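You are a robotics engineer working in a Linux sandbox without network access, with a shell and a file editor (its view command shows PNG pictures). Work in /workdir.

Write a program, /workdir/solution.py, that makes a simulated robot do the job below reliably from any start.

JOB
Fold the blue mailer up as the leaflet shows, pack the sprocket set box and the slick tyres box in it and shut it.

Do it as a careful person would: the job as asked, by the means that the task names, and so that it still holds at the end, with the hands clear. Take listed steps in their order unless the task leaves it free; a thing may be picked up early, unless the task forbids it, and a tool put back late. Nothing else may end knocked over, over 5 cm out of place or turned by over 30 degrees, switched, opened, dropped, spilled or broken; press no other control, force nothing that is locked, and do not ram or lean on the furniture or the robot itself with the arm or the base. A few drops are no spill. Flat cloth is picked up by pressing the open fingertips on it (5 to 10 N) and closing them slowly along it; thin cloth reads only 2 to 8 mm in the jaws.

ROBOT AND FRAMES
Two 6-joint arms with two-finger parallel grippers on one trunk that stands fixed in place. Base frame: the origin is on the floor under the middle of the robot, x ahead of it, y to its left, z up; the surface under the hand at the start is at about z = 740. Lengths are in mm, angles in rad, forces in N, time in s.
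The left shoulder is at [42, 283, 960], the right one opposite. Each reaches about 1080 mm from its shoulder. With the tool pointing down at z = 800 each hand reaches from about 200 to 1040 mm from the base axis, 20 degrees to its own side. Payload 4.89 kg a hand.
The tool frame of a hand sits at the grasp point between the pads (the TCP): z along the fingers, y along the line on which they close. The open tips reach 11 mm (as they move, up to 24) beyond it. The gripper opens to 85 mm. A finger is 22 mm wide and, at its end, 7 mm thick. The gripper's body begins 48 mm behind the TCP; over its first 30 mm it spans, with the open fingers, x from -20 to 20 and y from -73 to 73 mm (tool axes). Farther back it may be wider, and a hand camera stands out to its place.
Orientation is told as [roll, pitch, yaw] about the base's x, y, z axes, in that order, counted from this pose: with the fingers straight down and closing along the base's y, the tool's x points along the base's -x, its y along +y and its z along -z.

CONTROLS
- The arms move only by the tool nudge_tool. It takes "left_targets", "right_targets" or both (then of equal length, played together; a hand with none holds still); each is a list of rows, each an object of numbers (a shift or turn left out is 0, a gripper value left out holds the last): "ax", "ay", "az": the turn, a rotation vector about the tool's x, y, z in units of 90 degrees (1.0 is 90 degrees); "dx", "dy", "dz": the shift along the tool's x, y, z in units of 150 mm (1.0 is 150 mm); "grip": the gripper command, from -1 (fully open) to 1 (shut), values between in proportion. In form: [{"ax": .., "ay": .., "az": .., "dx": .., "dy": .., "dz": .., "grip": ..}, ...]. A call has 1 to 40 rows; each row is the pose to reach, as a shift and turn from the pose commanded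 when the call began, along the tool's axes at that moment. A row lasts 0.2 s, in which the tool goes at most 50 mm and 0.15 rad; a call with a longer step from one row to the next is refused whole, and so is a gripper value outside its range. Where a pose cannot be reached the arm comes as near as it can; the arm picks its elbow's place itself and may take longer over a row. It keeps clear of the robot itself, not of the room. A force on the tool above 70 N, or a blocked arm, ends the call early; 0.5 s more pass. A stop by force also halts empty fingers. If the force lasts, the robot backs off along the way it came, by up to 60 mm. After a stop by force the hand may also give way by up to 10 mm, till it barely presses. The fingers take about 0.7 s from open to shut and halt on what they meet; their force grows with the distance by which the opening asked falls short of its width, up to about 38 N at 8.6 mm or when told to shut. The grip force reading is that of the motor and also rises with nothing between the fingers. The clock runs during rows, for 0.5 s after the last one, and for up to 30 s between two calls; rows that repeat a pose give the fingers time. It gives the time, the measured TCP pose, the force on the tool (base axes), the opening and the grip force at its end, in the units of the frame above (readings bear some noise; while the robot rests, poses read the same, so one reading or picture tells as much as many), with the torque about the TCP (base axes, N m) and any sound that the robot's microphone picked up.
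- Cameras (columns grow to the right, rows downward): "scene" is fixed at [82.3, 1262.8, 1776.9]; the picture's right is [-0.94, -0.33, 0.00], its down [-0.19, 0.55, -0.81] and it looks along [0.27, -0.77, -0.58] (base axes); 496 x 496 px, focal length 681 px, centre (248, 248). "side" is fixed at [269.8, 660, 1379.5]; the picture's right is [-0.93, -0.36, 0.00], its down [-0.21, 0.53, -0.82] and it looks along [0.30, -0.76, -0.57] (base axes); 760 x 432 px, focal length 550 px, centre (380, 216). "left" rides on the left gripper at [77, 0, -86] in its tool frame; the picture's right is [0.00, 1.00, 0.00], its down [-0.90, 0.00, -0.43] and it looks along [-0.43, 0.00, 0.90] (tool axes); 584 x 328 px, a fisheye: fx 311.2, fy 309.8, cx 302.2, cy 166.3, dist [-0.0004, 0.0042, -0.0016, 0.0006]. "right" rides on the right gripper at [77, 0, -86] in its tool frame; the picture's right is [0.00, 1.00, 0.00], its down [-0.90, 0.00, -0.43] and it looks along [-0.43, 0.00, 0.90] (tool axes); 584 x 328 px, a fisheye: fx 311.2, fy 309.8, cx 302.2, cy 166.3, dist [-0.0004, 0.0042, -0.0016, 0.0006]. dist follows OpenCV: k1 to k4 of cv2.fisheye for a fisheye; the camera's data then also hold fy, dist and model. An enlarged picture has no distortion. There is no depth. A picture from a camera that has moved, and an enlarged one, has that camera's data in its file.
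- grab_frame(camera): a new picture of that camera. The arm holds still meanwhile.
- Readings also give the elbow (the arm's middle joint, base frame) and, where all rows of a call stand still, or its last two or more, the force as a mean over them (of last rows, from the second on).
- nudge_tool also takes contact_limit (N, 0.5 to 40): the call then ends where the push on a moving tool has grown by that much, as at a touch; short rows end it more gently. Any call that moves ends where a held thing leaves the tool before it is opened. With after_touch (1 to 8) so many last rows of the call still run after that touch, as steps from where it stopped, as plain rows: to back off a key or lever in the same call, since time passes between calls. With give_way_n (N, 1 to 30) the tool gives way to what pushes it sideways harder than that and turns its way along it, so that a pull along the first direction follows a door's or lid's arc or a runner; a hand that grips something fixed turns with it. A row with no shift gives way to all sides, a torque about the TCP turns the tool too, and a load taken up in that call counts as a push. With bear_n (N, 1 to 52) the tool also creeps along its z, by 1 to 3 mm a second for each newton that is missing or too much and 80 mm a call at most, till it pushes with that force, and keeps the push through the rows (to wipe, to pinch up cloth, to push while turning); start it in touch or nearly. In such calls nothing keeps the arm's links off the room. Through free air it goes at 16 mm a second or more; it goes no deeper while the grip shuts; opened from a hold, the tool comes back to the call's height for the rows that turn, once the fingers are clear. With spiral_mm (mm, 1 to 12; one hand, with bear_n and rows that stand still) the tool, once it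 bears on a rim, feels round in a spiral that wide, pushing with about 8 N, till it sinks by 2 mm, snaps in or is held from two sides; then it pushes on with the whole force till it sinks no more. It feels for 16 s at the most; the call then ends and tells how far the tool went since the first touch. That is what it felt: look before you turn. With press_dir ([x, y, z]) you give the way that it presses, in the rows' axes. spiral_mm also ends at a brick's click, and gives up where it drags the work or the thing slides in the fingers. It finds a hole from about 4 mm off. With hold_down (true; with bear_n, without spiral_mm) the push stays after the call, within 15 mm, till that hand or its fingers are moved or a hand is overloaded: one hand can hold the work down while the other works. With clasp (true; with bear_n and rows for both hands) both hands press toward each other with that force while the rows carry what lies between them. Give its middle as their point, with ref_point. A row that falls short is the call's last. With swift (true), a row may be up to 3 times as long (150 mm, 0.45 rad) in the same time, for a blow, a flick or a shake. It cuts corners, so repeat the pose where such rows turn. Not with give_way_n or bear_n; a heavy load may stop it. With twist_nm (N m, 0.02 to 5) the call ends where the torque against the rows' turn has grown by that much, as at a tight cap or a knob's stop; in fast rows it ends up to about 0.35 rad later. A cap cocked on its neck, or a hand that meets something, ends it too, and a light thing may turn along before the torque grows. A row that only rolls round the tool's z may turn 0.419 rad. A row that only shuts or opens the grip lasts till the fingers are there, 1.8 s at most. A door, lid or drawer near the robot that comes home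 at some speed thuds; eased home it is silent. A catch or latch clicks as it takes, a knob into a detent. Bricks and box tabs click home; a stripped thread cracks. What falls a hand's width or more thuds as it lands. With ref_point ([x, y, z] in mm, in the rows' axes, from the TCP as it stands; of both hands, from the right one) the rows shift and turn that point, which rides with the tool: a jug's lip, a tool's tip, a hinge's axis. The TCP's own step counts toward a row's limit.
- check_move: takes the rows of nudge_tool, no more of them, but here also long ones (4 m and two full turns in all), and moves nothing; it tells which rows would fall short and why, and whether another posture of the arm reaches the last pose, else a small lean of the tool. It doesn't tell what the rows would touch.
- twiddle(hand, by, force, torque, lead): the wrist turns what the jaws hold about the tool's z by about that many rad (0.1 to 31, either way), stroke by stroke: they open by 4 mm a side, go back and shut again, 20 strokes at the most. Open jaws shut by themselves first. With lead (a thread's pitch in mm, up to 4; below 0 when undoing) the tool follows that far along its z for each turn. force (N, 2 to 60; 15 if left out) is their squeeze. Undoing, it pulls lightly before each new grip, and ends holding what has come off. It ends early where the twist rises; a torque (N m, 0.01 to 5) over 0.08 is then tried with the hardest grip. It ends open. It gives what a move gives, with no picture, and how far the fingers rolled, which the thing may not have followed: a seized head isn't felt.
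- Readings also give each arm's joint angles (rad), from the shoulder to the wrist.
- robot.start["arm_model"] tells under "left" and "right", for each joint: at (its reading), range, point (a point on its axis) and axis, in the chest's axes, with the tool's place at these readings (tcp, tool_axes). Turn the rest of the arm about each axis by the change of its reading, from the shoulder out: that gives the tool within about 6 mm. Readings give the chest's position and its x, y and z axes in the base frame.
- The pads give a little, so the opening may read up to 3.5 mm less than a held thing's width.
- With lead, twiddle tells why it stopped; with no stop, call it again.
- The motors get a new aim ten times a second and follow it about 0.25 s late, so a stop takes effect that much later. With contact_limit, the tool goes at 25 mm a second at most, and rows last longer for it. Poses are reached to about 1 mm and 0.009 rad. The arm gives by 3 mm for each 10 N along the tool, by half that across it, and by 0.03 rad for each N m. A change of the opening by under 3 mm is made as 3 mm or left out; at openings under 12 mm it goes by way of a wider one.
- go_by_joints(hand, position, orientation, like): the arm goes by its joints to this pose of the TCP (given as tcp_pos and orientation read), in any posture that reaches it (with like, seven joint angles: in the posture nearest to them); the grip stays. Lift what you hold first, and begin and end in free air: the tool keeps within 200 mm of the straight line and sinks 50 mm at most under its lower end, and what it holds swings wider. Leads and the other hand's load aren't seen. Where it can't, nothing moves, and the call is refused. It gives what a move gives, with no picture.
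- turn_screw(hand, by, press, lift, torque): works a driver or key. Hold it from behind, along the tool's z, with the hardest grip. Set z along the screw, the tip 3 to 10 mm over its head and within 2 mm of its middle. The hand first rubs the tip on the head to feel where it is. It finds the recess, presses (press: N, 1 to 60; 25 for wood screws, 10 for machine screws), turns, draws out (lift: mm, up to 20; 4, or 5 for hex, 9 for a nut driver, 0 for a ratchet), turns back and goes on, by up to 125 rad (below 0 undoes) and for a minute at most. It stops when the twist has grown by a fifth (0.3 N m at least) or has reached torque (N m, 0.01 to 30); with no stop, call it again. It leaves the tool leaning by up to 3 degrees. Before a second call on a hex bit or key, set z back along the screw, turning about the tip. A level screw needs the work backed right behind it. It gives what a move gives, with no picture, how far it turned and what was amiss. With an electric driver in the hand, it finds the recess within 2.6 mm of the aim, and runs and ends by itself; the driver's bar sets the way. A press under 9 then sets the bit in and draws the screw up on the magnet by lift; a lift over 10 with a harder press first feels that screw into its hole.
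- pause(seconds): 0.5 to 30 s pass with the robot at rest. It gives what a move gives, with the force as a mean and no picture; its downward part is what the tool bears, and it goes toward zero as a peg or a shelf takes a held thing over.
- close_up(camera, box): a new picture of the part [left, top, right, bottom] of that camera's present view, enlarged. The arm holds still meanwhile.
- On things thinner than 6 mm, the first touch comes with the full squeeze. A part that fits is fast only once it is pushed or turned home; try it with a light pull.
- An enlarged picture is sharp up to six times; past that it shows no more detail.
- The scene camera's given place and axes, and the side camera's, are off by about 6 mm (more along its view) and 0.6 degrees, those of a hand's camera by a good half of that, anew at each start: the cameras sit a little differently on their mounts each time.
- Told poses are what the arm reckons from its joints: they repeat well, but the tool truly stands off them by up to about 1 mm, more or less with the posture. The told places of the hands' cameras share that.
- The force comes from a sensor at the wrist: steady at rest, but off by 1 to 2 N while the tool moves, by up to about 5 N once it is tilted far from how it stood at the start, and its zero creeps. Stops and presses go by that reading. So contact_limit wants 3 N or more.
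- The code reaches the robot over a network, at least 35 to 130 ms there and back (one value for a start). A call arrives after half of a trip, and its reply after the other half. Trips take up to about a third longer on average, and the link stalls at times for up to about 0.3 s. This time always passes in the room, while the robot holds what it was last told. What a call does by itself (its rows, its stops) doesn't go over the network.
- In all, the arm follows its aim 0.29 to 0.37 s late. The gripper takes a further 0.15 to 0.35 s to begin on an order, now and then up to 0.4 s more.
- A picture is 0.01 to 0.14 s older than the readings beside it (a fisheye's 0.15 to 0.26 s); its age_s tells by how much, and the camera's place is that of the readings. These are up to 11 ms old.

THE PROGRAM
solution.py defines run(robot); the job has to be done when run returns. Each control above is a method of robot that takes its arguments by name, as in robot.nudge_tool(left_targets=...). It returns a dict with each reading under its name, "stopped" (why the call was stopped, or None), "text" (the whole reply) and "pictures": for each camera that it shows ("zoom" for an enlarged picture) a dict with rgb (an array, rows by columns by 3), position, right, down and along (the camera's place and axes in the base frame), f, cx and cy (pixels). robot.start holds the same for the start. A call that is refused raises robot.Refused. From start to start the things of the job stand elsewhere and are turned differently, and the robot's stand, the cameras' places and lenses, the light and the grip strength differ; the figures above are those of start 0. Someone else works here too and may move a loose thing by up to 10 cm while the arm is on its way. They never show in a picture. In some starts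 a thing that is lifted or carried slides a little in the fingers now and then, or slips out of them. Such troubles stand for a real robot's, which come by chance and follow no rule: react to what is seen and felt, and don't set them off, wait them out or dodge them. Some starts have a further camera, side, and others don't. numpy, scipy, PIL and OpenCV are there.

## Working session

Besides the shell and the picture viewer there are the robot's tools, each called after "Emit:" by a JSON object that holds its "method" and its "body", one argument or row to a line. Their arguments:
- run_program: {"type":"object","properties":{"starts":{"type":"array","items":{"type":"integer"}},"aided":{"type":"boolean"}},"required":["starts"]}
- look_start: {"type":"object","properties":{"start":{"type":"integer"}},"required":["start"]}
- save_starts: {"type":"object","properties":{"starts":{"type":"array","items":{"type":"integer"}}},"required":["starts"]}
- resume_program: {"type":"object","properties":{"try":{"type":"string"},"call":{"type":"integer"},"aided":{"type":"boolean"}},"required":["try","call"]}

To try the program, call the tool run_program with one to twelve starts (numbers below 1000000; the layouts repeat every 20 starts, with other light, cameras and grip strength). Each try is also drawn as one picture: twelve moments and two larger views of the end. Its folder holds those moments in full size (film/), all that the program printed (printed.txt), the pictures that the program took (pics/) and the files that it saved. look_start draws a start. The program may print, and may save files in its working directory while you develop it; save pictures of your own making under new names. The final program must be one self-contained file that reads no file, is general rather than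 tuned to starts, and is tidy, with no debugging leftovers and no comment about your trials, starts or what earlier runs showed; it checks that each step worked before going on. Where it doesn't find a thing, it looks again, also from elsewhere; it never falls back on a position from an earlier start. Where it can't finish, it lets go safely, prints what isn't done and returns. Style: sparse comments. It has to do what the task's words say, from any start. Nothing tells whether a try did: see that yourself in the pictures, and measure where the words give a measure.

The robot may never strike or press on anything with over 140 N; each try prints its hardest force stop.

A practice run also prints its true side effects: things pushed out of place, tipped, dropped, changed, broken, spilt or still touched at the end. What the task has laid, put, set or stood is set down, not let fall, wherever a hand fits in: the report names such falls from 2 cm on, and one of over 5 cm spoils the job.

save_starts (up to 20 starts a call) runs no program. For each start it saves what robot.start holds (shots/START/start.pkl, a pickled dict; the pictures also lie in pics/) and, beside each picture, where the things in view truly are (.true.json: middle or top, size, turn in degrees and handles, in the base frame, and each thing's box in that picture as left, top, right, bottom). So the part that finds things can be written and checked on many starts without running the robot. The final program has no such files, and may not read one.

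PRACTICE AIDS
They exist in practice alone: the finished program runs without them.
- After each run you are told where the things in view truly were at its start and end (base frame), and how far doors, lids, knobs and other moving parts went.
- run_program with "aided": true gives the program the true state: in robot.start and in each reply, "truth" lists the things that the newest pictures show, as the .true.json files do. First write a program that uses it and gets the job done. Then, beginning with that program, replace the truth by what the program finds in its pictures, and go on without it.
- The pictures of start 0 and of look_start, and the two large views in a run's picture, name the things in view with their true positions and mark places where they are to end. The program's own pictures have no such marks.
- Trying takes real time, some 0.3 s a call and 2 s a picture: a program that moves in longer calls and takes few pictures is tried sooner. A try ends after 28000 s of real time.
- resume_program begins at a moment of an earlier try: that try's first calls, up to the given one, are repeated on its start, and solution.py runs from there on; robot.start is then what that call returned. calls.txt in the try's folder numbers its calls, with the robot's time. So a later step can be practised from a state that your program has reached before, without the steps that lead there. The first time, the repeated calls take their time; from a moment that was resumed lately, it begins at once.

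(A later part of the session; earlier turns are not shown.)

Emit:
{"method": "run_program", "body": {
  "starts": [120000,120121,120242,120363,120484,120505,120626,120747,120868,120989,121010,121131]
}}

```text
start 120000: the program ran to its end; ended at 543 s after 253 calls; force stops 0; side effects: none; picture: runs/053_start120000/film.png
truly, at the start (base frame, mm): blue mailer middle [454.0, -42.0, 741.0], turned -62.0 degrees; sprocket set box middle [603.0, 250.0, 749.0], turned -1.0 degrees; blue mailer inside top [457.0, -40.0, 743.0], turned -62.0 degrees; slick tyres box middle [504.0, -317.0, 749.0], turned -33.0 degrees; blue mailer right inner wall middle [541.0, -204.0, 741.0], turned to -0.0 degrees (shut 90.0, open 0.0); blue mailer right wall top middle [525.0, -174.0, 741.0], turned to -0.0 degrees (shut 90.0, open 0.0); blue mailer right outer wall middle [508.0, -143.0, 741.0], turned to -0.0 degrees (shut 90.0, open 0.0); blue mailer right front ear middle [430.0, -171.0, 741.0], turned to -0.0 degrees (shut 90.0, open 0.0); blue mailer right back ear middle [574.0, -94.0, 741.0], turned to 0.0 degrees (shut 90.0, open 0.0); blue mailer left lid wing middle [554.0, 119.0, 741.0], turned to 0.0 degrees (shut 90.0, open 0.0); blue mailer tuck flap middle [667.0, 72.0, 741.0], turned to -0.0 degrees (shut 90.0, open 0.0); blue mailer left back ear middle [477.0, 87.0, 741.0], turned to 0.0 degrees (shut 90.0, open 0.0); blue mailer lid middle [599.0, 36.0, 741.0], turned to -0.0 degrees (shut 90.0, open 0.0); blue mailer right lid wing middle [644.0, -48.0, 741.0], turned to 0.0 degrees (shut 90.0, open 0.0); blue mailer front wall middle [381.0, -81.0, 741.0], turned to 0.0 degrees (shut 90.0, open 0.0); mailer leaflet middle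 [871.0, 94.0, 873.0], turned -90.0 degrees
truly, at the end (base frame, mm): blue mailer middle [419.0, -17.0, 741.0], turned -88.0 degrees; sprocket set box middle [430.0, -51.0, 752.0], turned 2.0 degrees; blue mailer inside top [423.0, -17.0, 743.0], turned -88.0 degrees; slick tyres box middle [425.0, 18.0, 752.0], turned 2.0 degrees; blue mailer right wall top middle [421.0, -97.0, 804.0], turned to 93.9 degrees (shut 90.0, open 0.0); blue mailer left wall top middle [416.0, 63.0, 804.0], turned to 93.7 degrees (shut 90.0, open 0.0); blue mailer right outer wall middle [421.0, -101.0, 773.0], turned to 89.6 degrees (shut 90.0, open 0.0); blue mailer right back ear middle [449.0, -96.0, 771.0], turned to 89.5 degrees (shut 90.0, open 0.0); blue mailer left back ear middle [445.0, 64.0, 771.0], turned to 89.5 degrees (shut 90.0, open 0.0); blue mailer right lid wing middle [422.0, -87.0, 779.0], turned to 94.2 degrees (shut 90.0, open 0.0); blue mailer left outer wall middle [416.0, 66.0, 773.0], turned to 89.6 degrees (shut 90.0, open 0.0); blue mailer left lid wing middle [418.0, 54.0, 779.0], turned to 93.2 degrees (shut 90.0, open 0.0); blue mailer right inner wall middle [421.0, -93.0, 773.0], turned to 85.4 degrees (shut 90.0, open 0.0); blue mailer left inner wall middle [417.0, 59.0, 773.0], turned to 85.6 degrees (shut 90.0, open 0.0); blue mailer right front ear middle [392.0, -98.0, 772.0], turned to 89.6 degrees (shut 90.0, open 0.0); blue mailer left front ear middle [387.0, 62.0, 772.0], turned to 89.4 degrees (shut 90.0, open 0.0)
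truly, parts that move: blue mailer right inner wall turns from 90 (shut) to 0 (open) degrees: -0 at the start, -0 to 108.2 on the way, 85.4 at the end; blue mailer right wall top turns from 90 (shut) to 0 (open) degrees: -0 at the start, -1 to 97.7 on the way, 93.9 at the end; blue mailer right outer wall turns from 90 (shut) to 0 (open) degrees: -0 at the start, -0 to 90.5 on the way, 89.6 at the end; blue mailer right front ear turns from 90 (shut) to 0 (open) degrees: -0 at the start, -39.9 to 158.6 on the way, 89.6 at the end; blue mailer right back ear turns from 90 (shut) to 0 (open) degrees: 0 at the start, -18.1 to 158.4 on the way, 89.5 at the end; blue mailer left lid wing turns from 90 (shut) to 0 (open) degrees: 0 at the start, -0.3 to 160.9 on the way, 93.2 at the end; blue mailer tuck flap turns from 90 (shut) to 0 (open) degrees: -0 at the start, -0 to 122.5 on the way, 88.1 at the end; blue mailer left back ear turns from 90 (shut) to 0 (open) degrees: 0 at the start, -18.1 to 153.9 on the way, 89.5 at the end
The mailer is folded, packed and shut.

start 120121: the program ran to its end; ended at 601 s after 271 calls; force stops 0; side effects: none; picture: runs/053_start120121/film.png
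truly, at the start (base frame, mm): blue mailer middle [550.0, -61.0, 741.0], turned -54.0 degrees; sprocket set box middle [548.0, 304.0, 749.0], turned 30.0 degrees; blue mailer inside top [553.0, -59.0, 743.0], turned -54.0 degrees; slick tyres box middle [570.0, -358.0, 749.0], turned -126.0 degrees; blue mailer left lid wing middle [627.0, 113.0, 741.0], turned to 0.0 degrees (shut 90.0, open 0.0); blue mailer right inner wall middle [658.0, -209.0, 741.0], turned to -0.0 degrees (shut 90.0, open 0.0); blue mailer tuck flap middle [745.0, 82.0, 741.0], turned to -0.0 degrees (shut 90.0, open 0.0); blue mailer right front ear middle [544.0, -192.0, 741.0], turned to -0.0 degrees (shut 90.0, open 0.0); blue mailer right wall top middle [638.0, -182.0, 741.0], turned to -0.0 degrees (shut 90.0, open 0.0); blue mailer lid middle [683.0, 36.0, 741.0], turned to -0.0 degrees (shut 90.0, open 0.0); blue mailer left back ear middle [555.0, 70.0, 741.0], turned to 0.0 degrees (shut 90.0, open 0.0); blue mailer right outer wall middle [618.0, -154.0, 741.0], turned to -0.0 degrees (shut 90.0, open 0.0); blue mailer back wall middle [617.0, -12.0, 741.0], turned to -0.0 degrees (shut 90.0, open 0.0); blue mailer front wall middle [483.0, -110.0, 741.0], turned to 0.0 degrees (shut 90.0, open 0.0); mailer leaflet middle [946.0, 40.0, 873.0], turned -80.0 degrees; blue mailer right back ear middle [676.0, -96.0, 741.0], turned to 0.0 degrees (shut 90.0, open 0.0)
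truly, at the end (base frame, mm): blue mailer middle [504.0, -52.0, 741.0], turned -91.0 degrees; sprocket set box middle [514.0, -88.0, 752.0], turned 0.0 degrees; blue mailer inside top [508.0, -52.0, 743.0], turned -91.0 degrees; slick tyres box middle [512.0, -18.0, 752.0], turned 180.0 degrees; blue mailer left wall top middle [505.0, 29.0, 804.0], turned to 93.4 degrees (shut 90.0, open 0.0); blue mailer right wall top middle [503.0, -132.0, 804.0], turned to 94.0 degrees (shut 90.0, open 0.0); blue mailer left back ear middle [534.0, 28.0, 771.0], turned to 89.5 degrees (shut 90.0, open 0.0); blue mailer left outer wall middle [505.0, 32.0, 773.0], turned to 89.6 degrees (shut 90.0, open 0.0); blue mailer right back ear middle [532.0, -132.0, 771.0], turned to 90.0 degrees (shut 90.0, open 0.0); blue mailer left lid wing middle [507.0, 19.0, 779.0], turned to 93.3 degrees (shut 90.0, open 0.0); blue mailer right outer wall middle [503.0, -135.0, 773.0], turned to 89.6 degrees (shut 90.0, open 0.0); blue mailer right lid wing middle [505.0, -122.0, 779.0], turned to 93.2 degrees (shut 90.0, open 0.0); blue mailer left inner wall middle [505.0, 25.0, 773.0], turned to 86.0 degrees (shut 90.0, open 0.0); blue mailer right inner wall middle [504.0, -128.0, 773.0], turned to 85.3 degrees (shut 90.0, open 0.0); blue mailer left front ear middle [476.0, 29.0, 772.0], turned to 89.5 degrees (shut 90.0, open 0.0); blue mailer right front ear middle [474.0, -131.0, 772.0], turned to 89.7 degrees (shut 90.0, open 0.0)
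truly, parts that move: blue mailer left lid wing turns from 90 (shut) to 0 (open) degrees: 0 at the start, 0 to 160.2 on the way, 93.3 at the end; blue mailer right inner wall turns from 90 (shut) to 0 (open) degrees: -0 at the start, -0 to 110.6 on the way, 85.3 at the end; blue mailer tuck flap turns from 90 (shut) to 0 (open) degrees: -0 at the start, -0 to 124.2 on the way, 88.2 at the end; blue mailer right front ear turns from 90 (shut) to 0 (open) degrees: -0 at the start, -40.9 to 157.2 on the way, 89.7 at the end; blue mailer right wall top turns from 90 (shut) to 0 (open) degrees: -0 at the start, -1.4 to 97.9 on the way, 94 at the end; blue mailer lid turns from 90 (shut) to 0 (open) degrees: -0 at the start, -4.9 to 91.5 on the way, 91.4 at the end; blue mailer left back ear turns from 90 (shut) to 0 (open) degrees: 0 at the start, -23.5 to 149.6 on the way, 89.5 at the end; blue mailer right outer wall turns from 90 (shut) to 0 (open) degrees: -0 at the start, -0.1 to 90.4 on the way, 89.6 at the end
The mailer is folded, packed and shut.

start 120242: the program ran to its end; ended at 531 s after 253 calls; force stops 0; side effects: none; picture: runs/053_start120242/film.png
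truly, at the start (base frame, mm): blue mailer middle [433.0, -8.0, 741.0], turned -147.0 degrees; sprocket set box middle [471.0, 252.0, 749.0], turned 11.0 degrees; blue mailer inside top [435.0, -11.0, 743.0], turned -147.0 degrees; slick tyres box middle [507.0, -419.0, 749.0], turned 58.0 degrees; blue mailer left inner wall middle [588.0, 91.0, 741.0], turned to -0.0 degrees (shut 90.0, open 0.0); blue mailer tuck flap middle [563.0, -212.0, 741.0], turned to -0.0 degrees (shut 90.0, open 0.0); mailer leaflet middle [864.0, -1.0, 873.0], turned -108.0 degrees; blue mailer left wall top middle [559.0, 73.0, 741.0], turned to -0.0 degrees (shut 90.0, open 0.0); blue mailer left front ear middle [475.0, 116.0, 741.0], turned to -0.0 degrees (shut 90.0, open 0.0); blue mailer left outer wall middle [530.0, 54.0, 741.0], turned to -0.0 degrees (shut 90.0, open 0.0); blue mailer lid middle [521.0, -147.0, 741.0], turned to -0.0 degrees (shut 90.0, open 0.0); blue mailer left lid wing middle [601.0, -96.0, 741.0], turned to 0.0 degrees (shut 90.0, open 0.0); blue mailer right lid wing middle [441.0, -198.0, 741.0], turned to 0.0 degrees (shut 90.0, open 0.0); orange club t-shirt middle [615.0, -684.0, 773.0], its own corners (two of the hem, then the upper outer ends) [[549.0, -687.0, 741.0], [605.0, -689.0, 741.0], [643.0, -783.0, 741.0], [557.0, -606.0, 746.0]], the middle of its top edge [697.0, -690.0, 742.0], 20% lying open; blue mailer left back ear middle [563.0, -22.0, 741.0], turned to 0.0 degrees (shut 90.0, open 0.0)
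truly, at the end (base frame, mm): blue mailer middle [412.0, -20.0, 741.0], turned -91.0 degrees; sprocket set box middle [421.0, -55.0, 752.0], turned -1.0 degrees; blue mailer inside top [416.0, -20.0, 743.0], turned -91.0 degrees; slick tyres box middle [420.0, 14.0, 752.0], turned -1.0 degrees; blue mailer right wall top middle [410.0, -100.0, 804.0], turned to 93.2 degrees (shut 90.0, open 0.0); blue mailer left wall top middle [414.0, 60.0, 804.0], turned to 93.8 degrees (shut 90.0, open 0.0); blue mailer right back ear middle [438.0, -101.0, 771.0], turned to 89.5 degrees (shut 90.0, open 0.0); blue mailer right outer wall middle [410.0, -103.0, 773.0], turned to 89.6 degrees (shut 90.0, open 0.0); blue mailer right lid wing middle [412.0, -90.0, 779.0], turned to 93.5 degrees (shut 90.0, open 0.0); blue mailer left back ear middle [442.0, 60.0, 771.0], turned to 89.5 degrees (shut 90.0, open 0.0); blue mailer left outer wall middle [414.0, 64.0, 773.0], turned to 89.6 degrees (shut 90.0, open 0.0); blue mailer left lid wing middle [415.0, 51.0, 779.0], turned to 93.1 degrees (shut 90.0, open 0.0); blue mailer right inner wall middle [410.0, -96.0, 773.0], turned to 86.1 degrees (shut 90.0, open 0.0); blue mailer left inner wall middle [414.0, 57.0, 773.0], turned to 85.5 degrees (shut 90.0, open 0.0); blue mailer right front ear middle [381.0, -99.0, 772.0], turned to 89.4 degrees (shut 90.0, open 0.0); blue mailer left front ear middle [384.0, 61.0, 772.0], turned to 89.6 degrees (shut 90.0, open 0.0)
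truly, parts that move: blue mailer left inner wall turns from 90 (shut) to 0 (open) degrees: -0 at the start, -0 to 107.8 on the way, 85.5 at the end; blue mailer tuck flap turns from 90 (shut) to 0 (open) degrees: -0 at the start, -0 to 120.9 on the way, 88.2 at the end; blue mailer left wall top turns from 90 (shut) to 0 (open) degrees: -0 at the start, -1.3 to 97.9 on the way, 93.8 at the end; blue mailer left front ear turns from 90 (shut) to 0 (open) degrees: -0 at the start, -41.5 to 158.4 on the way, 89.6 at the end; blue mailer left outer wall turns from 90 (shut) to 0 (open) degrees: -0 at the start, -0 to 90.4 on the way, 89.6 at the end; blue mailer lid turns from 90 (shut) to 0 (open) degrees: -0 at the start, -4.8 to 91.5 on the way, 91.4 at the end; blue mailer left lid wing turns from 90 (shut) to 0 (open) degrees: 0 at the start, 0 to 160.5 on the way, 93.1 at the end; blue mailer right lid wing turns from 90 (shut) to 0 (open) degrees: 0 at the start, -0.4 to 161.4 on the way, 93.5 at the end
The mailer is folded, packed and shut.

start 120363: the program ran to its end; ended at 566 s after 254 calls; force stops 0; side effects: none; picture: runs/053_start120363/film.png
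truly, at the start (base frame, mm): blue mailer middle [460.0, 57.0, 741.0], turned -100.0 degrees; sprocket set box middle [528.0, 359.0, 749.0], turned 138.0 degrees; blue mailer inside top [464.0, 56.0, 743.0], turned -100.0 degrees; slick tyres box middle [587.0, -302.0, 749.0], turned -169.0 degrees; blue mailer left inner wall middle [491.0, 238.0, 741.0], turned to -0.0 degrees (shut 90.0, open 0.0); blue mailer left wall top middle [485.0, 205.0, 741.0], turned to -0.0 degrees (shut 90.0, open 0.0); blue mailer right inner wall middle [429.0, -124.0, 741.0], turned to -0.0 degrees (shut 90.0, open 0.0); blue mailer right back ear middle [523.0, -58.0, 741.0], turned to 0.0 degrees (shut 90.0, open 0.0); blue mailer right wall top middle [435.0, -91.0, 741.0], turned to -0.0 degrees (shut 90.0, open 0.0); blue mailer right lid wing middle [606.0, -64.0, 741.0], turned to 0.0 degrees (shut 90.0, open 0.0); blue mailer left outer wall middle [479.0, 170.0, 741.0], turned to -0.0 degrees (shut 90.0, open 0.0); blue mailer right outer wall middle [441.0, -57.0, 741.0], turned to -0.0 degrees (shut 90.0, open 0.0); blue mailer left back ear middle [558.0, 144.0, 741.0], turned to 0.0 degrees (shut 90.0, open 0.0); blue mailer left front ear middle [397.0, 172.0, 741.0], turned to -0.0 degrees (shut 90.0, open 0.0); blue mailer back wall middle [542.0, 43.0, 741.0], turned to -0.0 degrees (shut 90.0, open 0.0); blue mailer left lid wing middle [638.0, 123.0, 741.0], turned to 0.0 degrees (shut 90.0, open 0.0)
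truly, at the end (base frame, mm): blue mailer middle [454.0, -2.0, 741.0], turned -91.0 degrees; blue mailer inside top [458.0, -2.0, 743.0], turned -91.0 degrees; slick tyres box middle [462.0, 35.0, 752.0], turned 179.0 degrees; blue mailer right wall top middle [452.0, -82.0, 804.0], turned to 94.1 degrees (shut 90.0, open 0.0); blue mailer left wall top middle [456.0, 78.0, 804.0], turned to 94.0 degrees (shut 90.0, open 0.0); blue mailer right back ear middle [480.0, -82.0, 771.0], turned to 89.5 degrees (shut 90.0, open 0.0); blue mailer right outer wall middle [451.0, -85.0, 773.0], turned to 89.6 degrees (shut 90.0, open 0.0); blue mailer left outer wall middle [456.0, 82.0, 773.0], turned to 89.6 degrees (shut 90.0, open 0.0); blue mailer left back ear middle [484.0, 78.0, 771.0], turned to 89.5 degrees (shut 90.0, open 0.0); blue mailer right lid wing middle [453.0, -72.0, 779.0], turned to 93.6 degrees (shut 90.0, open 0.0); blue mailer left lid wing middle [457.0, 69.0, 779.0], turned to 92.9 degrees (shut 90.0, open 0.0); blue mailer right inner wall middle [452.0, -78.0, 773.0], turned to 85.3 degrees (shut 90.0, open 0.0); blue mailer left inner wall middle [456.0, 75.0, 773.0], turned to 85.3 degrees (shut 90.0, open 0.0); blue mailer left front ear middle [426.0, 79.0, 772.0], turned to 89.6 degrees (shut 90.0, open 0.0); blue mailer right front ear middle [422.0, -81.0, 772.0], turned to 89.4 degrees (shut 90.0, open 0.0); blue mailer lid middle [454.0, -2.0, 802.0], turned to 91.4 degrees (shut 90.0, open 0.0)
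truly, parts that move: blue mailer left inner wall turns from 90 (shut) to 0 (open) degrees: -0 at the start, -0 to 108.4 on the way, 85.3 at the end; blue mailer left wall top turns from 90 (shut) to 0 (open) degrees: -0 at the start, -1.6 to 97.8 on the way, 94 at the end; blue mailer right inner wall turns from 90 (shut) to 0 (open) degrees: -0 at the start, -0 to 109.8 on the way, 85.3 at the end; blue mailer right back ear turns from 90 (shut) to 0 (open) degrees: 0 at the start, -18.3 to 155.4 on the way, 89.5 at the end; blue mailer right wall top turns from 90 (shut) to 0 (open) degrees: -0 at the start, -0 to 99.6 on the way, 94.1 at the end; blue mailer right lid wing turns from 90 (shut) to 0 (open) degrees: 0 at the start, -0.8 to 161.3 on the way, 93.6 at the end; blue mailer left outer wall turns from 90 (shut) to 0 (open) degrees: -0 at the start, -0.1 to 90.4 on the way, 89.6 at the end; blue mailer right outer wall turns from 90 (shut) to 0 (open) degrees: -0 at the start, -0 to 90.4 on the way, 89.6 at the end
The mailer is folded, packed and shut.

start 120484: the program ran to its end; ended at 554 s after 250 calls; force stops 0; side effects: none; picture: runs/053_start120484/film.png
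truly, at the start (base frame, mm): blue mailer middle [547.0, -3.0, 741.0], turned -89.0 degrees; sprocket set box middle [643.0, 288.0, 749.0], turned 131.0 degrees; blue mailer inside top [551.0, -3.0, 743.0], turned -89.0 degrees; slick tyres box middle [682.0, -243.0, 749.0], turned -27.0 degrees; blue mailer left inner wall middle [544.0, 181.0, 741.0], turned to -0.0 degrees (shut 90.0, open 0.0); blue mailer left wall top middle [545.0, 147.0, 741.0], turned to -0.0 degrees (shut 90.0, open 0.0); blue mailer left back ear middle [627.0, 101.0, 741.0], turned to 0.0 degrees (shut 90.0, open 0.0); blue mailer left outer wall middle [545.0, 112.0, 741.0], turned to -0.0 degrees (shut 90.0, open 0.0); blue mailer left lid wing middle [710.0, 95.0, 741.0], turned to 0.0 degrees (shut 90.0, open 0.0); blue mailer right inner wall middle [550.0, -187.0, 741.0], turned to -0.0 degrees (shut 90.0, open 0.0); blue mailer right wall top middle [549.0, -153.0, 741.0], turned to -0.0 degrees (shut 90.0, open 0.0); blue mailer left front ear middle [464.0, 98.0, 741.0], turned to -0.0 degrees (shut 90.0, open 0.0); blue mailer right outer wall middle [549.0, -118.0, 741.0], turned to -0.0 degrees (shut 90.0, open 0.0); blue mailer right front ear middle [467.0, -107.0, 741.0], turned to -0.0 degrees (shut 90.0, open 0.0); blue mailer right back ear middle [630.0, -104.0, 741.0], turned to 0.0 degrees (shut 90.0, open 0.0); blue mailer back wall middle [630.0, -2.0, 741.0], turned to -0.0 degrees (shut 90.0, open 0.0)
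truly, at the end (base frame, mm): blue mailer middle [527.0, 19.0, 741.0], turned -89.0 degrees; sprocket set box middle [538.0, -17.0, 752.0], turned -178.0 degrees; blue mailer inside top [531.0, 19.0, 743.0], turned -89.0 degrees; slick tyres box middle [533.0, 53.0, 752.0], turned 1.0 degrees; blue mailer left wall top middle [525.0, 99.0, 804.0], turned to 93.8 degrees (shut 90.0, open 0.0); blue mailer right wall top middle [528.0, -61.0, 804.0], turned to 94.1 degrees (shut 90.0, open 0.0); blue mailer left back ear middle [553.0, 100.0, 771.0], turned to 89.5 degrees (shut 90.0, open 0.0); blue mailer left outer wall middle [525.0, 103.0, 773.0], turned to 89.6 degrees (shut 90.0, open 0.0); blue mailer right back ear middle [556.0, -60.0, 771.0], turned to 89.5 degrees (shut 90.0, open 0.0); blue mailer right outer wall middle [528.0, -64.0, 773.0], turned to 89.6 degrees (shut 90.0, open 0.0); blue mailer left lid wing middle [527.0, 90.0, 779.0], turned to 93.2 degrees (shut 90.0, open 0.0); blue mailer right lid wing middle [529.0, -52.0, 779.0], turned to 93.1 degrees (shut 90.0, open 0.0); blue mailer left inner wall middle [525.0, 96.0, 773.0], turned to 85.6 degrees (shut 90.0, open 0.0); blue mailer right inner wall middle [528.0, -57.0, 773.0], turned to 85.2 degrees (shut 90.0, open 0.0); blue mailer right front ear middle [499.0, -61.0, 772.0], turned to 89.7 degrees (shut 90.0, open 0.0); blue mailer left front ear middle [496.0, 99.0, 772.0], turned to 89.4 degrees (shut 90.0, open 0.0)
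truly, parts that move: blue mailer left inner wall turns from 90 (shut) to 0 (open) degrees: -0 at the start, -0 to 109.9 on the way, 85.6 at the end; blue mailer left wall top turns from 90 (shut) to 0 (open) degrees: -0 at the start, -0 to 98.5 on the way, 93.8 at the end; blue mailer left back ear turns from 90 (shut) to 0 (open) degrees: 0 at the start, -17.2 to 154.4 on the way, 89.5 at the end; blue mailer left outer wall turns from 90 (shut) to 0 (open) degrees: -0 at the start, -0 to 90.4 on the way, 89.6 at the end; blue mailer left lid wing turns from 90 (shut) to 0 (open) degrees: 0 at the start, -0.1 to 160.3 on the way, 93.2 at the end; blue mailer right inner wall turns from 90 (shut) to 0 (open) degrees: -0 at the start, -0 to 109.7 on the way, 85.2 at the end; blue mailer right wall top turns from 90 (shut) to 0 (open) degrees: -0 at the start, -1.4 to 97.6 on the way, 94.1 at the end; blue mailer left front ear turns from 90 (shut) to 0 (open) degrees: -0 at the start, -32.6 to 155.1 on the way, 89.4 at the end
The mailer is folded, packed and shut.

start 120505: the program ran to its end; ended at 560 s after 255 calls; force stops 0; side effects: none; picture: runs/053_start120505/film.png
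truly, at the start (base frame, mm): blue mailer middle [534.0, 90.0, 741.0], turned -112.0 degrees; sprocket set box middle [636.0, 382.0, 749.0], turned -43.0 degrees; blue mailer inside top [538.0, 89.0, 743.0], turned -112.0 degrees; slick tyres box middle [626.0, -325.0, 749.0], turned 13.0 degrees; blue mailer left inner wall middle [603.0, 260.0, 741.0], turned to -0.0 degrees (shut 90.0, open 0.0); blue mailer left wall top middle [591.0, 229.0, 741.0], turned to -0.0 degrees (shut 90.0, open 0.0); blue mailer left front ear middle [497.0, 216.0, 741.0], turned to -0.0 degrees (shut 90.0, open 0.0); blue mailer left outer wall middle [577.0, 197.0, 741.0], turned to -0.0 degrees (shut 90.0, open 0.0); blue mailer left back ear middle [648.0, 154.0, 741.0], turned to 0.0 degrees (shut 90.0, open 0.0); blue mailer front wall middle [457.0, 121.0, 741.0], turned to 0.0 degrees (shut 90.0, open 0.0); blue mailer right lid wing middle [650.0, -60.0, 741.0], turned to 0.0 degrees (shut 90.0, open 0.0); blue mailer right back ear middle [571.0, -36.0, 741.0], turned to 0.0 degrees (shut 90.0, open 0.0); blue mailer left lid wing middle [722.0, 116.0, 741.0], turned to 0.0 degrees (shut 90.0, open 0.0); blue mailer back wall middle [611.0, 59.0, 741.0], turned to -0.0 degrees (shut 90.0, open 0.0); blue mailer right inner wall middle [465.0, -80.0, 741.0], turned to -0.0 degrees (shut 90.0, open 0.0); blue mailer right wall top middle [478.0, -49.0, 741.0], turned to -0.0 degrees (shut 90.0, open 0.0)
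truly, at the end (base frame, mm): blue mailer middle [523.0, 2.0, 741.0], turned -92.0 degrees; sprocket set box middle [533.0, -33.0, 752.0], turned -2.0 degrees; blue mailer inside top [527.0, 2.0, 743.0], turned -92.0 degrees; slick tyres box middle [532.0, 37.0, 752.0], turned -1.0 degrees; blue mailer left wall top middle [526.0, 82.0, 804.0], turned to 93.9 degrees (shut 90.0, open 0.0); blue mailer right wall top middle [521.0, -78.0, 804.0], turned to 93.7 degrees (shut 90.0, open 0.0); blue mailer right back ear middle [549.0, -79.0, 771.0], turned to 89.5 degrees (shut 90.0, open 0.0); blue mailer left outer wall middle [526.0, 85.0, 773.0], turned to 89.6 degrees (shut 90.0, open 0.0); blue mailer left back ear middle [554.0, 81.0, 771.0], turned to 89.8 degrees (shut 90.0, open 0.0); blue mailer right outer wall middle [521.0, -82.0, 773.0], turned to 89.6 degrees (shut 90.0, open 0.0); blue mailer left lid wing middle [527.0, 73.0, 779.0], turned to 93.3 degrees (shut 90.0, open 0.0); blue mailer right lid wing middle [523.0, -68.0, 779.0], turned to 95.4 degrees (shut 90.0, open 0.0); blue mailer left inner wall middle [526.0, 78.0, 773.0], turned to 85.4 degrees (shut 90.0, open 0.0); blue mailer right inner wall middle [521.0, -74.0, 773.0], turned to 85.6 degrees (shut 90.0, open 0.0); blue mailer left front ear middle [496.0, 83.0, 772.0], turned to 89.7 degrees (shut 90.0, open 0.0); blue mailer right front ear middle [492.0, -77.0, 772.0], turned to 89.4 degrees (shut 90.0, open 0.0)
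truly, parts that move: blue mailer left inner wall turns from 90 (shut) to 0 (open) degrees: -0 at the start, -0 to 109.5 on the way, 85.4 at the end; blue mailer left wall top turns from 90 (shut) to 0 (open) degrees: -0 at the start, -1.1 to 97.7 on the way, 93.9 at the end; blue mailer left front ear turns from 90 (shut) to 0 (open) degrees: -0 at the start, -42.6 to 158.1 on the way, 89.7 at the end; blue mailer left outer wall turns from 90 (shut) to 0 (open) degrees: -0 at the start, -0 to 90.5 on the way, 89.6 at the end; blue mailer left back ear turns from 90 (shut) to 0 (open) degrees: 0 at the start, -17.2 to 160.5 on the way, 89.8 at the end; blue mailer front wall turns from 90 (shut) to 0 (open) degrees: 0 at the start, 0 to 150.6 on the way, 89.2 at the end; blue mailer right lid wing turns from 90 (shut) to 0 (open) degrees: 0 at the start, -0.4 to 164.4 on the way, 95.4 at the end; blue mailer right back ear turns from 90 (shut) to 0 (open) degrees: 0 at the start, -17.2 to 153.3 on the way, 89.5 at the end
The mailer is folded, packed and shut.

start 120626: the program ran to its end; ended at 564 s after 253 calls; force stops 0; side effects: none; picture: runs/053_start120626/film.png
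truly, at the start (base frame, mm): blue mailer middle [582.0, -36.0, 741.0], turned -106.0 degrees; sprocket set box middle [617.0, 267.0, 749.0], turned 63.0 degrees; blue mailer inside top [585.0, -37.0, 743.0], turned -106.0 degrees; slick tyres box middle [609.0, -387.0, 749.0], turned 21.0 degrees; blue mailer left front ear middle [532.0, 85.0, 741.0], turned to -0.0 degrees (shut 90.0, open 0.0); blue mailer left wall top middle [623.0, 108.0, 741.0], turned to -0.0 degrees (shut 90.0, open 0.0); blue mailer left inner wall middle [633.0, 140.0, 741.0], turned to -0.0 degrees (shut 90.0, open 0.0); blue mailer left outer wall middle [614.0, 74.0, 741.0], turned to -0.0 degrees (shut 90.0, open 0.0); blue mailer front wall middle [502.0, -13.0, 741.0], turned to 0.0 degrees (shut 90.0, open 0.0); blue mailer left back ear middle [688.0, 40.0, 741.0], turned to 0.0 degrees (shut 90.0, open 0.0); blue mailer right inner wall middle [531.0, -213.0, 741.0], turned to -0.0 degrees (shut 90.0, open 0.0); blue mailer right wall top middle [540.0, -180.0, 741.0], turned to -0.0 degrees (shut 90.0, open 0.0); blue mailer back wall middle [662.0, -59.0, 741.0], turned to -0.0 degrees (shut 90.0, open 0.0); blue mailer right outer wall middle [550.0, -147.0, 741.0], turned to -0.0 degrees (shut 90.0, open 0.0); blue mailer right back ear middle [632.0, -157.0, 741.0], turned to 0.0 degrees (shut 90.0, open 0.0); blue mailer left lid wing middle [766.0, 9.0, 741.0], turned to 0.0 degrees (shut 90.0, open 0.0)
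truly, at the end (base frame, mm): blue mailer middle [542.0, -29.0, 741.0], turned -91.0 degrees; sprocket set box middle [552.0, -65.0, 752.0], turned -1.0 degrees; blue mailer right wall top middle [541.0, -110.0, 804.0], turned to 93.3 degrees (shut 90.0, open 0.0); blue mailer left wall top middle [544.0, 51.0, 804.0], turned to 93.7 degrees (shut 90.0, open 0.0); blue mailer right back ear middle [569.0, -110.0, 771.0], turned to 89.5 degrees (shut 90.0, open 0.0); blue mailer right outer wall middle [541.0, -113.0, 773.0], turned to 89.6 degrees (shut 90.0, open 0.0); blue mailer right lid wing middle [542.0, -100.0, 779.0], turned to 94.6 degrees (shut 90.0, open 0.0); blue mailer left back ear middle [572.0, 50.0, 771.0], turned to 89.5 degrees (shut 90.0, open 0.0); blue mailer left outer wall middle [544.0, 54.0, 773.0], turned to 89.6 degrees (shut 90.0, open 0.0); blue mailer left lid wing middle [545.0, 42.0, 779.0], turned to 92.1 degrees (shut 90.0, open 0.0); blue mailer right inner wall middle [541.0, -106.0, 773.0], turned to 86.0 degrees (shut 90.0, open 0.0); blue mailer left inner wall middle [544.0, 47.0, 773.0], turned to 85.7 degrees (shut 90.0, open 0.0); blue mailer left front ear middle [515.0, 51.0, 772.0], turned to 89.6 degrees (shut 90.0, open 0.0); blue mailer lid middle [543.0, -29.0, 802.0], turned to 91.4 degrees (shut 90.0, open 0.0); blue mailer back wall middle [593.0, -30.0, 773.0], turned to 91.2 degrees (shut 90.0, open 0.0); blue mailer tuck flap middle [494.0, -28.0, 772.0], turned to 88.2 degrees (shut 90.0, open 0.0)
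truly, parts that move: blue mailer left front ear turns from 90 (shut) to 0 (open) degrees: -0 at the start, -38.2 to 158 on the way, 89.6 at the end; blue mailer left wall top turns from 90 (shut) to 0 (open) degrees: -0 at the start, -1.6 to 97.8 on the way, 93.7 at the end; blue mailer left inner wall turns from 90 (shut) to 0 (open) degrees: -0 at the start, -0 to 109.8 on the way, 85.7 at the end; blue mailer left outer wall turns from 90 (shut) to 0 (open) degrees: -0 at the start, -0.1 to 90.4 on the way, 89.6 at the end; blue mailer front wall turns from 90 (shut) to 0 (open) degrees: 0 at the start, 0 to 149.5 on the way, 89.2 at the end; blue mailer left back ear turns from 90 (shut) to 0 (open) degrees: 0 at the start, -20 to 158.8 on the way, 89.5 at the end; blue mailer right inner wall turns from 90 (shut) to 0 (open) degrees: -0 at the start, -0 to 109.2 on the way, 86 at the end; blue mailer right wall top turns from 90 (shut) to 0 (open) degrees: -0 at the start, -0 to 98.5 on the way, 93.3 at the end
The mailer is folded, packed and shut.

start 120747: the program ran to its end; ended at 550 s after 266 calls; force stops 0; side effects: none; picture: runs/053_start120747/film.png
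truly, at the start (base frame, mm): blue mailer middle [479.0, 65.0, 741.0], turned -67.0 degrees; sprocket set box middle [546.0, 364.0, 749.0], turned -58.0 degrees; blue mailer inside top [483.0, 67.0, 743.0], turned -67.0 degrees; slick tyres box middle [547.0, -229.0, 749.0], turned 112.0 degrees; blue mailer left lid wing middle [595.0, 216.0, 741.0], turned to 0.0 degrees (shut 90.0, open 0.0); mailer leaflet middle [878.0, 187.0, 873.0], turned -87.0 degrees; blue mailer tuck flap middle [703.0, 158.0, 741.0], turned to -0.0 degrees (shut 90.0, open 0.0); blue mailer left back ear middle [515.0, 191.0, 741.0], turned to 0.0 degrees (shut 90.0, open 0.0); blue mailer lid middle [631.0, 128.0, 741.0], turned to -0.0 degrees (shut 90.0, open 0.0); blue mailer right inner wall middle [550.0, -105.0, 741.0], turned to -0.0 degrees (shut 90.0, open 0.0); blue mailer right wall top middle [537.0, -73.0, 741.0], turned to -0.0 degrees (shut 90.0, open 0.0); blue mailer right outer wall middle [524.0, -41.0, 741.0], turned to -0.0 degrees (shut 90.0, open 0.0); blue mailer back wall middle [556.0, 97.0, 741.0], turned to -0.0 degrees (shut 90.0, open 0.0); blue mailer right front ear middle [444.0, -61.0, 741.0], turned to -0.0 degrees (shut 90.0, open 0.0); blue mailer left inner wall middle [409.0, 235.0, 741.0], turned to -0.0 degrees (shut 90.0, open 0.0); blue mailer left wall top middle [422.0, 203.0, 741.0], turned to -0.0 degrees (shut 90.0, open 0.0)
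truly, at the end (base frame, mm): blue mailer middle [483.0, 64.0, 741.0], turned -90.0 degrees; sprocket set box middle [493.0, 29.0, 752.0], turned 0.0 degrees; blue mailer inside top [487.0, 64.0, 743.0], turned -90.0 degrees; slick tyres box middle [489.0, 99.0, 752.0], turned -179.0 degrees; blue mailer right wall top middle [483.0, -16.0, 804.0], turned to 94.0 degrees (shut 90.0, open 0.0); blue mailer left wall top middle [482.0, 144.0, 804.0], turned to 91.6 degrees (shut 90.0, open 0.0); blue mailer right back ear middle [511.0, -16.0, 771.0], turned to 89.8 degrees (shut 90.0, open 0.0); blue mailer left back ear middle [510.0, 145.0, 771.0], turned to 89.5 degrees (shut 90.0, open 0.0); blue mailer right outer wall middle [483.0, -19.0, 773.0], turned to 89.6 degrees (shut 90.0, open 0.0); blue mailer left outer wall middle [482.0, 148.0, 773.0], turned to 89.6 degrees (shut 90.0, open 0.0); blue mailer right lid wing middle [485.0, -7.0, 779.0], turned to 92.0 degrees (shut 90.0, open 0.0); blue mailer left lid wing middle [484.0, 134.0, 779.0], turned to 95.0 degrees (shut 90.0, open 0.0); blue mailer right inner wall middle [483.0, -12.0, 773.0], turned to 85.4 degrees (shut 90.0, open 0.0); blue mailer left inner wall middle [482.0, 141.0, 774.0], turned to 87.8 degrees (shut 90.0, open 0.0); blue mailer right front ear middle [454.0, -16.0, 772.0], turned to 89.7 degrees (shut 90.0, open 0.0); blue mailer left front ear middle [453.0, 144.0, 772.0], turned to 89.4 degrees (shut 90.0, open 0.0)
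truly, parts that move: blue mailer left lid wing turns from 90 (shut) to 0 (open) degrees: 0 at the start, -0.1 to 163.7 on the way, 95 at the end; blue mailer tuck flap turns from 90 (shut) to 0 (open) degrees: -0 at the start, -0 to 127.5 on the way, 88.1 at the end; blue mailer left back ear turns from 90 (shut) to 0 (open) degrees: 0 at the start, -19.7 to 152.3 on the way, 89.5 at the end; blue mailer lid turns from 90 (shut) to 0 (open) degrees: -0 at the start, -5 to 91.5 on the way, 91.5 at the end; blue mailer right inner wall turns from 90 (shut) to 0 (open) degrees: -0 at the start, -0 to 110.5 on the way, 85.4 at the end; blue mailer right wall top turns from 90 (shut) to 0 (open) degrees: -0 at the start, -0.8 to 97.5 on the way, 94 at the end; blue mailer right outer wall turns from 90 (shut) to 0 (open) degrees: -0 at the start, -0 to 90.4 on the way, 89.6 at the end; blue mailer back wall turns from 90 (shut) to 0 (open) degrees: -0 at the start, -0 to 145.1 on the way, 89.4 at the end
Packing the sprocket set box: stopped in row 6 (left hand): the held thing left the tool; the commanded pose is now the measured one
The mailer is folded, packed and shut.

start 120868: the program ran to its end; ended at 560 s after 250 calls; force stops 4, the hardest at 78 N; side effects: none; picture: runs/053_start120868/film.png
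truly, at the start (base frame, mm): blue mailer middle [533.0, -76.0, 741.0], turned -116.0 degrees; sprocket set box middle [668.0, 300.0, 749.0], turned 177.0 degrees; blue mailer inside top [537.0, -78.0, 743.0], turned -116.0 degrees; slick tyres box middle [655.0, -363.0, 749.0], turned -95.0 degrees; blue mailer right inner wall middle [454.0, -242.0, 741.0], turned to -0.0 degrees (shut 90.0, open 0.0); blue mailer right back ear middle [562.0, -204.0, 741.0], turned to 0.0 degrees (shut 90.0, open 0.0); blue mailer right wall top middle [468.0, -211.0, 741.0], turned to -0.0 degrees (shut 90.0, open 0.0); blue mailer left inner wall middle [612.0, 90.0, 741.0], turned to -0.0 degrees (shut 90.0, open 0.0); blue mailer right lid wing middle [640.0, -233.0, 741.0], turned to 0.0 degrees (shut 90.0, open 0.0); blue mailer left front ear middle [504.0, 52.0, 741.0], turned to -0.0 degrees (shut 90.0, open 0.0); blue mailer left wall top middle [598.0, 59.0, 741.0], turned to -0.0 degrees (shut 90.0, open 0.0); blue mailer right outer wall middle [483.0, -180.0, 741.0], turned to -0.0 degrees (shut 90.0, open 0.0); blue mailer left outer wall middle [583.0, 28.0, 741.0], turned to -0.0 degrees (shut 90.0, open 0.0); blue mailer back wall middle [608.0, -112.0, 741.0], turned to -0.0 degrees (shut 90.0, open 0.0); blue mailer left back ear middle [651.0, -19.0, 741.0], turned to 0.0 degrees (shut 90.0, open 0.0); blue mailer right front ear middle [415.0, -133.0, 741.0], turned to -0.0 degrees (shut 90.0, open 0.0)
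truly, at the end (base frame, mm): blue mailer middle [403.0, -8.0, 741.0], turned -89.0 degrees; sprocket set box middle [668.0, 300.0, 749.0], turned 177.0 degrees; blue mailer inside top [407.0, -8.0, 743.0], turned -89.0 degrees; slick tyres box middle [655.0, -363.0, 749.0], turned -95.0 degrees; blue mailer right lid wing middle [488.0, -102.0, 848.0], turned to 0.0 degrees (shut 90.0, open 0.0); blue mailer left lid wing middle [466.0, 75.0, 850.0], turned to 64.4 degrees (shut 90.0, open 0.0); blue mailer left inner wall middle [402.0, 116.0, 822.0], turned to 95.5 degrees (shut 90.0, open 0.0); blue mailer tuck flap middle [495.0, -7.0, 925.0], turned to 0.4 degrees (shut 90.0, open 0.0); blue mailer left wall top middle [402.0, 118.0, 791.0], turned to -47.8 degrees (shut 90.0, open 0.0); blue mailer lid middle [487.0, -7.0, 848.0], turned to 19.4 degrees (shut 90.0, open 0.0); blue mailer right back ear middle [448.0, -89.0, 778.0], turned to 86.7 degrees (shut 90.0, open 0.0); blue mailer left back ear middle [446.0, 71.0, 778.0], turned to 93.5 degrees (shut 90.0, open 0.0); blue mailer left outer wall middle [402.0, 95.0, 766.0], turned to 51.9 degrees (shut 90.0, open 0.0); blue mailer right inner wall middle [405.0, -192.0, 743.0], turned to 0.7 degrees (shut 90.0, open 0.0); blue mailer right wall top middle [404.0, -158.0, 742.0], turned to 0.8 degrees (shut 90.0, open 0.0); blue mailer right front ear middle [373.0, -88.0, 773.0], turned to 90.0 degrees (shut 90.0, open 0.0)
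truly, parts that move: blue mailer right inner wall turns from 90 (shut) to 0 (open) degrees: -0 at the start, -0 to 0.8 on the way, 0.7 at the end; blue mailer right back ear turns from 90 (shut) to 0 (open) degrees: 0 at the start, -20.3 to 151.2 on the way, 86.7 at the end; blue mailer right wall top turns from 90 (shut) to 0 (open) degrees: -0 at the start, -0 to 1 on the way, 0.8 at the end; blue mailer left inner wall turns from 90 (shut) to 0 (open) degrees: -0 at the start, -0 to 157 on the way, 95.5 at the end; blue mailer right lid wing turns from 90 (shut) to 0 (open) degrees: 0 at the start, -9.1 to 1.3 on the way, 0 at the end; blue mailer left front ear turns from 90 (shut) to 0 (open) degrees: -0 at the start, -43.3 to 158.2 on the way, 91.4 at the end; blue mailer left wall top turns from 90 (shut) to 0 (open) degrees: -0 at the start, -140 to 73.8 on the way, -47.8 at the end; blue mailer right outer wall turns from 90 (shut) to 0 (open) degrees: -0 at the start, -0.1 to 3.1 on the way, 0.2 at the end
Rolling the left side wall: stopped in row 5 (left hand): the force on the tool passed its limit at 73 N (the readings are from after the stop); the commanded pose is now the measured one
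Rolling the left side wall: stopped in row 8 (left hand): the force on the tool passed its limit at 76 N (the readings are from after the stop); the commanded pose is now the measured one
Rolling the left side wall: stopped in row 9 (left hand): the force on the tool passed its limit at 74 N (the readings are from after the stop); the commanded pose is now the measured one
Rolling the left side wall: stopped in row 8 (left hand): the force on the tool passed its limit at 78 N (the readings are from after the stop); the commanded pose is now the measured one
Stopped: Rolling the left side wall did not work. Not done: folding the mailer, packing the boxes, shutting the mailer.

start 120989: the program ran to its end; ended at 632 s after 291 calls; force stops 0; side effects: none; picture: runs/053_start120989/film.png
truly, at the start (base frame, mm): blue mailer middle [417.0, 36.0, 741.0], turned -96.0 degrees; sprocket set box middle [529.0, 348.0, 749.0], turned 32.0 degrees; blue mailer inside top [421.0, 36.0, 743.0], turned -96.0 degrees; slick tyres box middle [518.0, -338.0, 749.0], turned -150.0 degrees; blue mailer right lid wing middle [571.0, -75.0, 741.0], turned to 0.0 degrees (shut 90.0, open 0.0); blue mailer left inner wall middle [435.0, 219.0, 741.0], turned to -0.0 degrees (shut 90.0, open 0.0); blue mailer right back ear middle [488.0, -74.0, 741.0], turned to 0.0 degrees (shut 90.0, open 0.0); blue mailer left wall top middle [432.0, 186.0, 741.0], turned to -0.0 degrees (shut 90.0, open 0.0); blue mailer left back ear middle [508.0, 130.0, 741.0], turned to 0.0 degrees (shut 90.0, open 0.0); blue mailer left lid wing middle [590.0, 114.0, 741.0], turned to 0.0 degrees (shut 90.0, open 0.0); blue mailer right wall top middle [402.0, -113.0,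 741.0], turned to -0.0 degrees (shut 90.0, open 0.0); blue mailer right inner wall middle [398.0, -146.0, 741.0], turned to -0.0 degrees (shut 90.0, open 0.0); blue mailer left outer wall middle [428.0, 151.0, 741.0], turned to -0.0 degrees (shut 90.0, open 0.0); blue mailer right outer wall middle [405.0, -78.0, 741.0], turned to -0.0 degrees (shut 90.0, open 0.0); blue mailer lid middle [580.0, 20.0, 741.0], turned to -0.0 degrees (shut 90.0, open 0.0); blue mailer back wall middle [500.0, 28.0, 741.0], turned to -0.0 degrees (shut 90.0, open 0.0)
truly, at the end (base frame, mm): blue mailer middle [406.0, 7.0, 741.0], turned -90.0 degrees; sprocket set box middle [416.0, -28.0, 752.0], turned 1.0 degrees; blue mailer inside top [410.0, 7.0, 743.0], turned -90.0 degrees; slick tyres box middle [413.0, 42.0, 752.0], turned -178.0 degrees; blue mailer right wall top middle [406.0, -73.0, 804.0], turned to 93.7 degrees (shut 90.0, open 0.0); blue mailer left wall top middle [406.0, 88.0, 804.0], turned to 93.3 degrees (shut 90.0, open 0.0); blue mailer right back ear middle [435.0, -72.0, 771.0], turned to 89.5 degrees (shut 90.0, open 0.0); blue mailer right outer wall middle [406.0, -76.0, 773.0], turned to 89.6 degrees (shut 90.0, open 0.0); blue mailer right lid wing middle [408.0, -63.0, 779.0], turned to 93.3 degrees (shut 90.0, open 0.0); blue mailer left back ear middle [434.0, 88.0, 771.0], turned to 89.5 degrees (shut 90.0, open 0.0); blue mailer left outer wall middle [405.0, 91.0, 773.0], turned to 89.6 degrees (shut 90.0, open 0.0); blue mailer left lid wing middle [407.0, 78.0, 779.0], turned to 93.5 degrees (shut 90.0, open 0.0); blue mailer right inner wall middle [406.0, -69.0, 773.0], turned to 85.7 degrees (shut 90.0, open 0.0); blue mailer left inner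 wall middle [406.0, 84.0, 773.0], turned to 86.0 degrees (shut 90.0, open 0.0); blue mailer right front ear middle [377.0, -73.0, 772.0], turned to 89.4 degrees (shut 90.0, open 0.0); blue mailer left front ear middle [376.0, 87.0, 772.0], turned to 89.4 degrees (shut 90.0, open 0.0)
truly, parts that move: blue mailer right lid wing turns from 90 (shut) to 0 (open) degrees: 0 at the start, -0.3 to 161.1 on the way, 93.3 at the end; blue mailer left inner wall turns from 90 (shut) to 0 (open) degrees: -0 at the start, -0 to 108.7 on the way, 86 at the end; blue mailer right back ear turns from 90 (shut) to 0 (open) degrees: 0 at the start, -18.6 to 151.4 on the way, 89.5 at the end; blue mailer left wall top turns from 90 (shut) to 0 (open) degrees: -0 at the start, -1.1 to 96.9 on the way, 93.3 at the end; blue mailer left back ear turns from 90 (shut) to 0 (open) degrees: 0 at the start, -18.6 to 163.1 on the way, 89.5 at the end; blue mailer left lid wing turns from 90 (shut) to 0 (open) degrees: 0 at the start, 0 to 161.5 on the way, 93.5 at the end; blue mailer right wall top turns from 90 (shut) to 0 (open) degrees: -0 at the start, -0.8 to 98.5 on the way, 93.7 at the end; blue mailer right inner wall turns from 90 (shut) to 0 (open) degrees: -0 at the start, -0.6 to 110.2 on the way, 85.7 at the end
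Rolling the right side wall: felt nothing under the fingers
Packing the slick tyres box: stopped in row 8 (right hand): the held thing left the tool; the commanded pose is now the measured one
The mailer is folded, packed and shut.

start 121010: the program ran to its end; ended at 553 s after 253 calls; force stops 0; side effects: none; picture: runs/053_start121010/film.png
truly, at the start (base frame, mm): blue mailer middle [585.0, -39.0, 741.0], turned -73.0 degrees; sprocket set box middle [637.0, 232.0, 749.0], turned -15.0 degrees; blue mailer inside top [589.0, -37.0, 743.0], turned -73.0 degrees; slick tyres box middle [689.0, -467.0, 749.0], turned 73.0 degrees; blue mailer left lid wing middle [714.0, 100.0, 741.0], turned to 0.0 degrees (shut 90.0, open 0.0); blue mailer left back ear middle [633.0, 83.0, 741.0], turned to 0.0 degrees (shut 90.0, open 0.0); blue mailer right inner wall middle [638.0, -214.0, 741.0], turned to -0.0 degrees (shut 90.0, open 0.0); blue mailer right front ear middle [536.0, -160.0, 741.0], turned to -0.0 degrees (shut 90.0, open 0.0); blue mailer right wall top middle [628.0, -182.0, 741.0], turned to -0.0 degrees (shut 90.0, open 0.0); blue mailer left inner wall middle [531.0, 137.0, 741.0], turned to -0.0 degrees (shut 90.0, open 0.0); blue mailer left wall top middle [541.0, 105.0, 741.0], turned to -0.0 degrees (shut 90.0, open 0.0); blue mailer right outer wall middle [618.0, -149.0, 741.0], turned to -0.0 degrees (shut 90.0, open 0.0); blue mailer left outer wall middle [551.0, 71.0, 741.0], turned to -0.0 degrees (shut 90.0, open 0.0); blue mailer lid middle [742.0, 9.0, 741.0], turned to -0.0 degrees (shut 90.0, open 0.0); blue mailer tuck flap middle [816.0, 32.0, 741.0], turned to -0.0 degrees (shut 90.0, open 0.0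); blue mailer back wall middle [664.0, -14.0, 741.0], turned to -0.0 degrees (shut 90.0, open 0.0)
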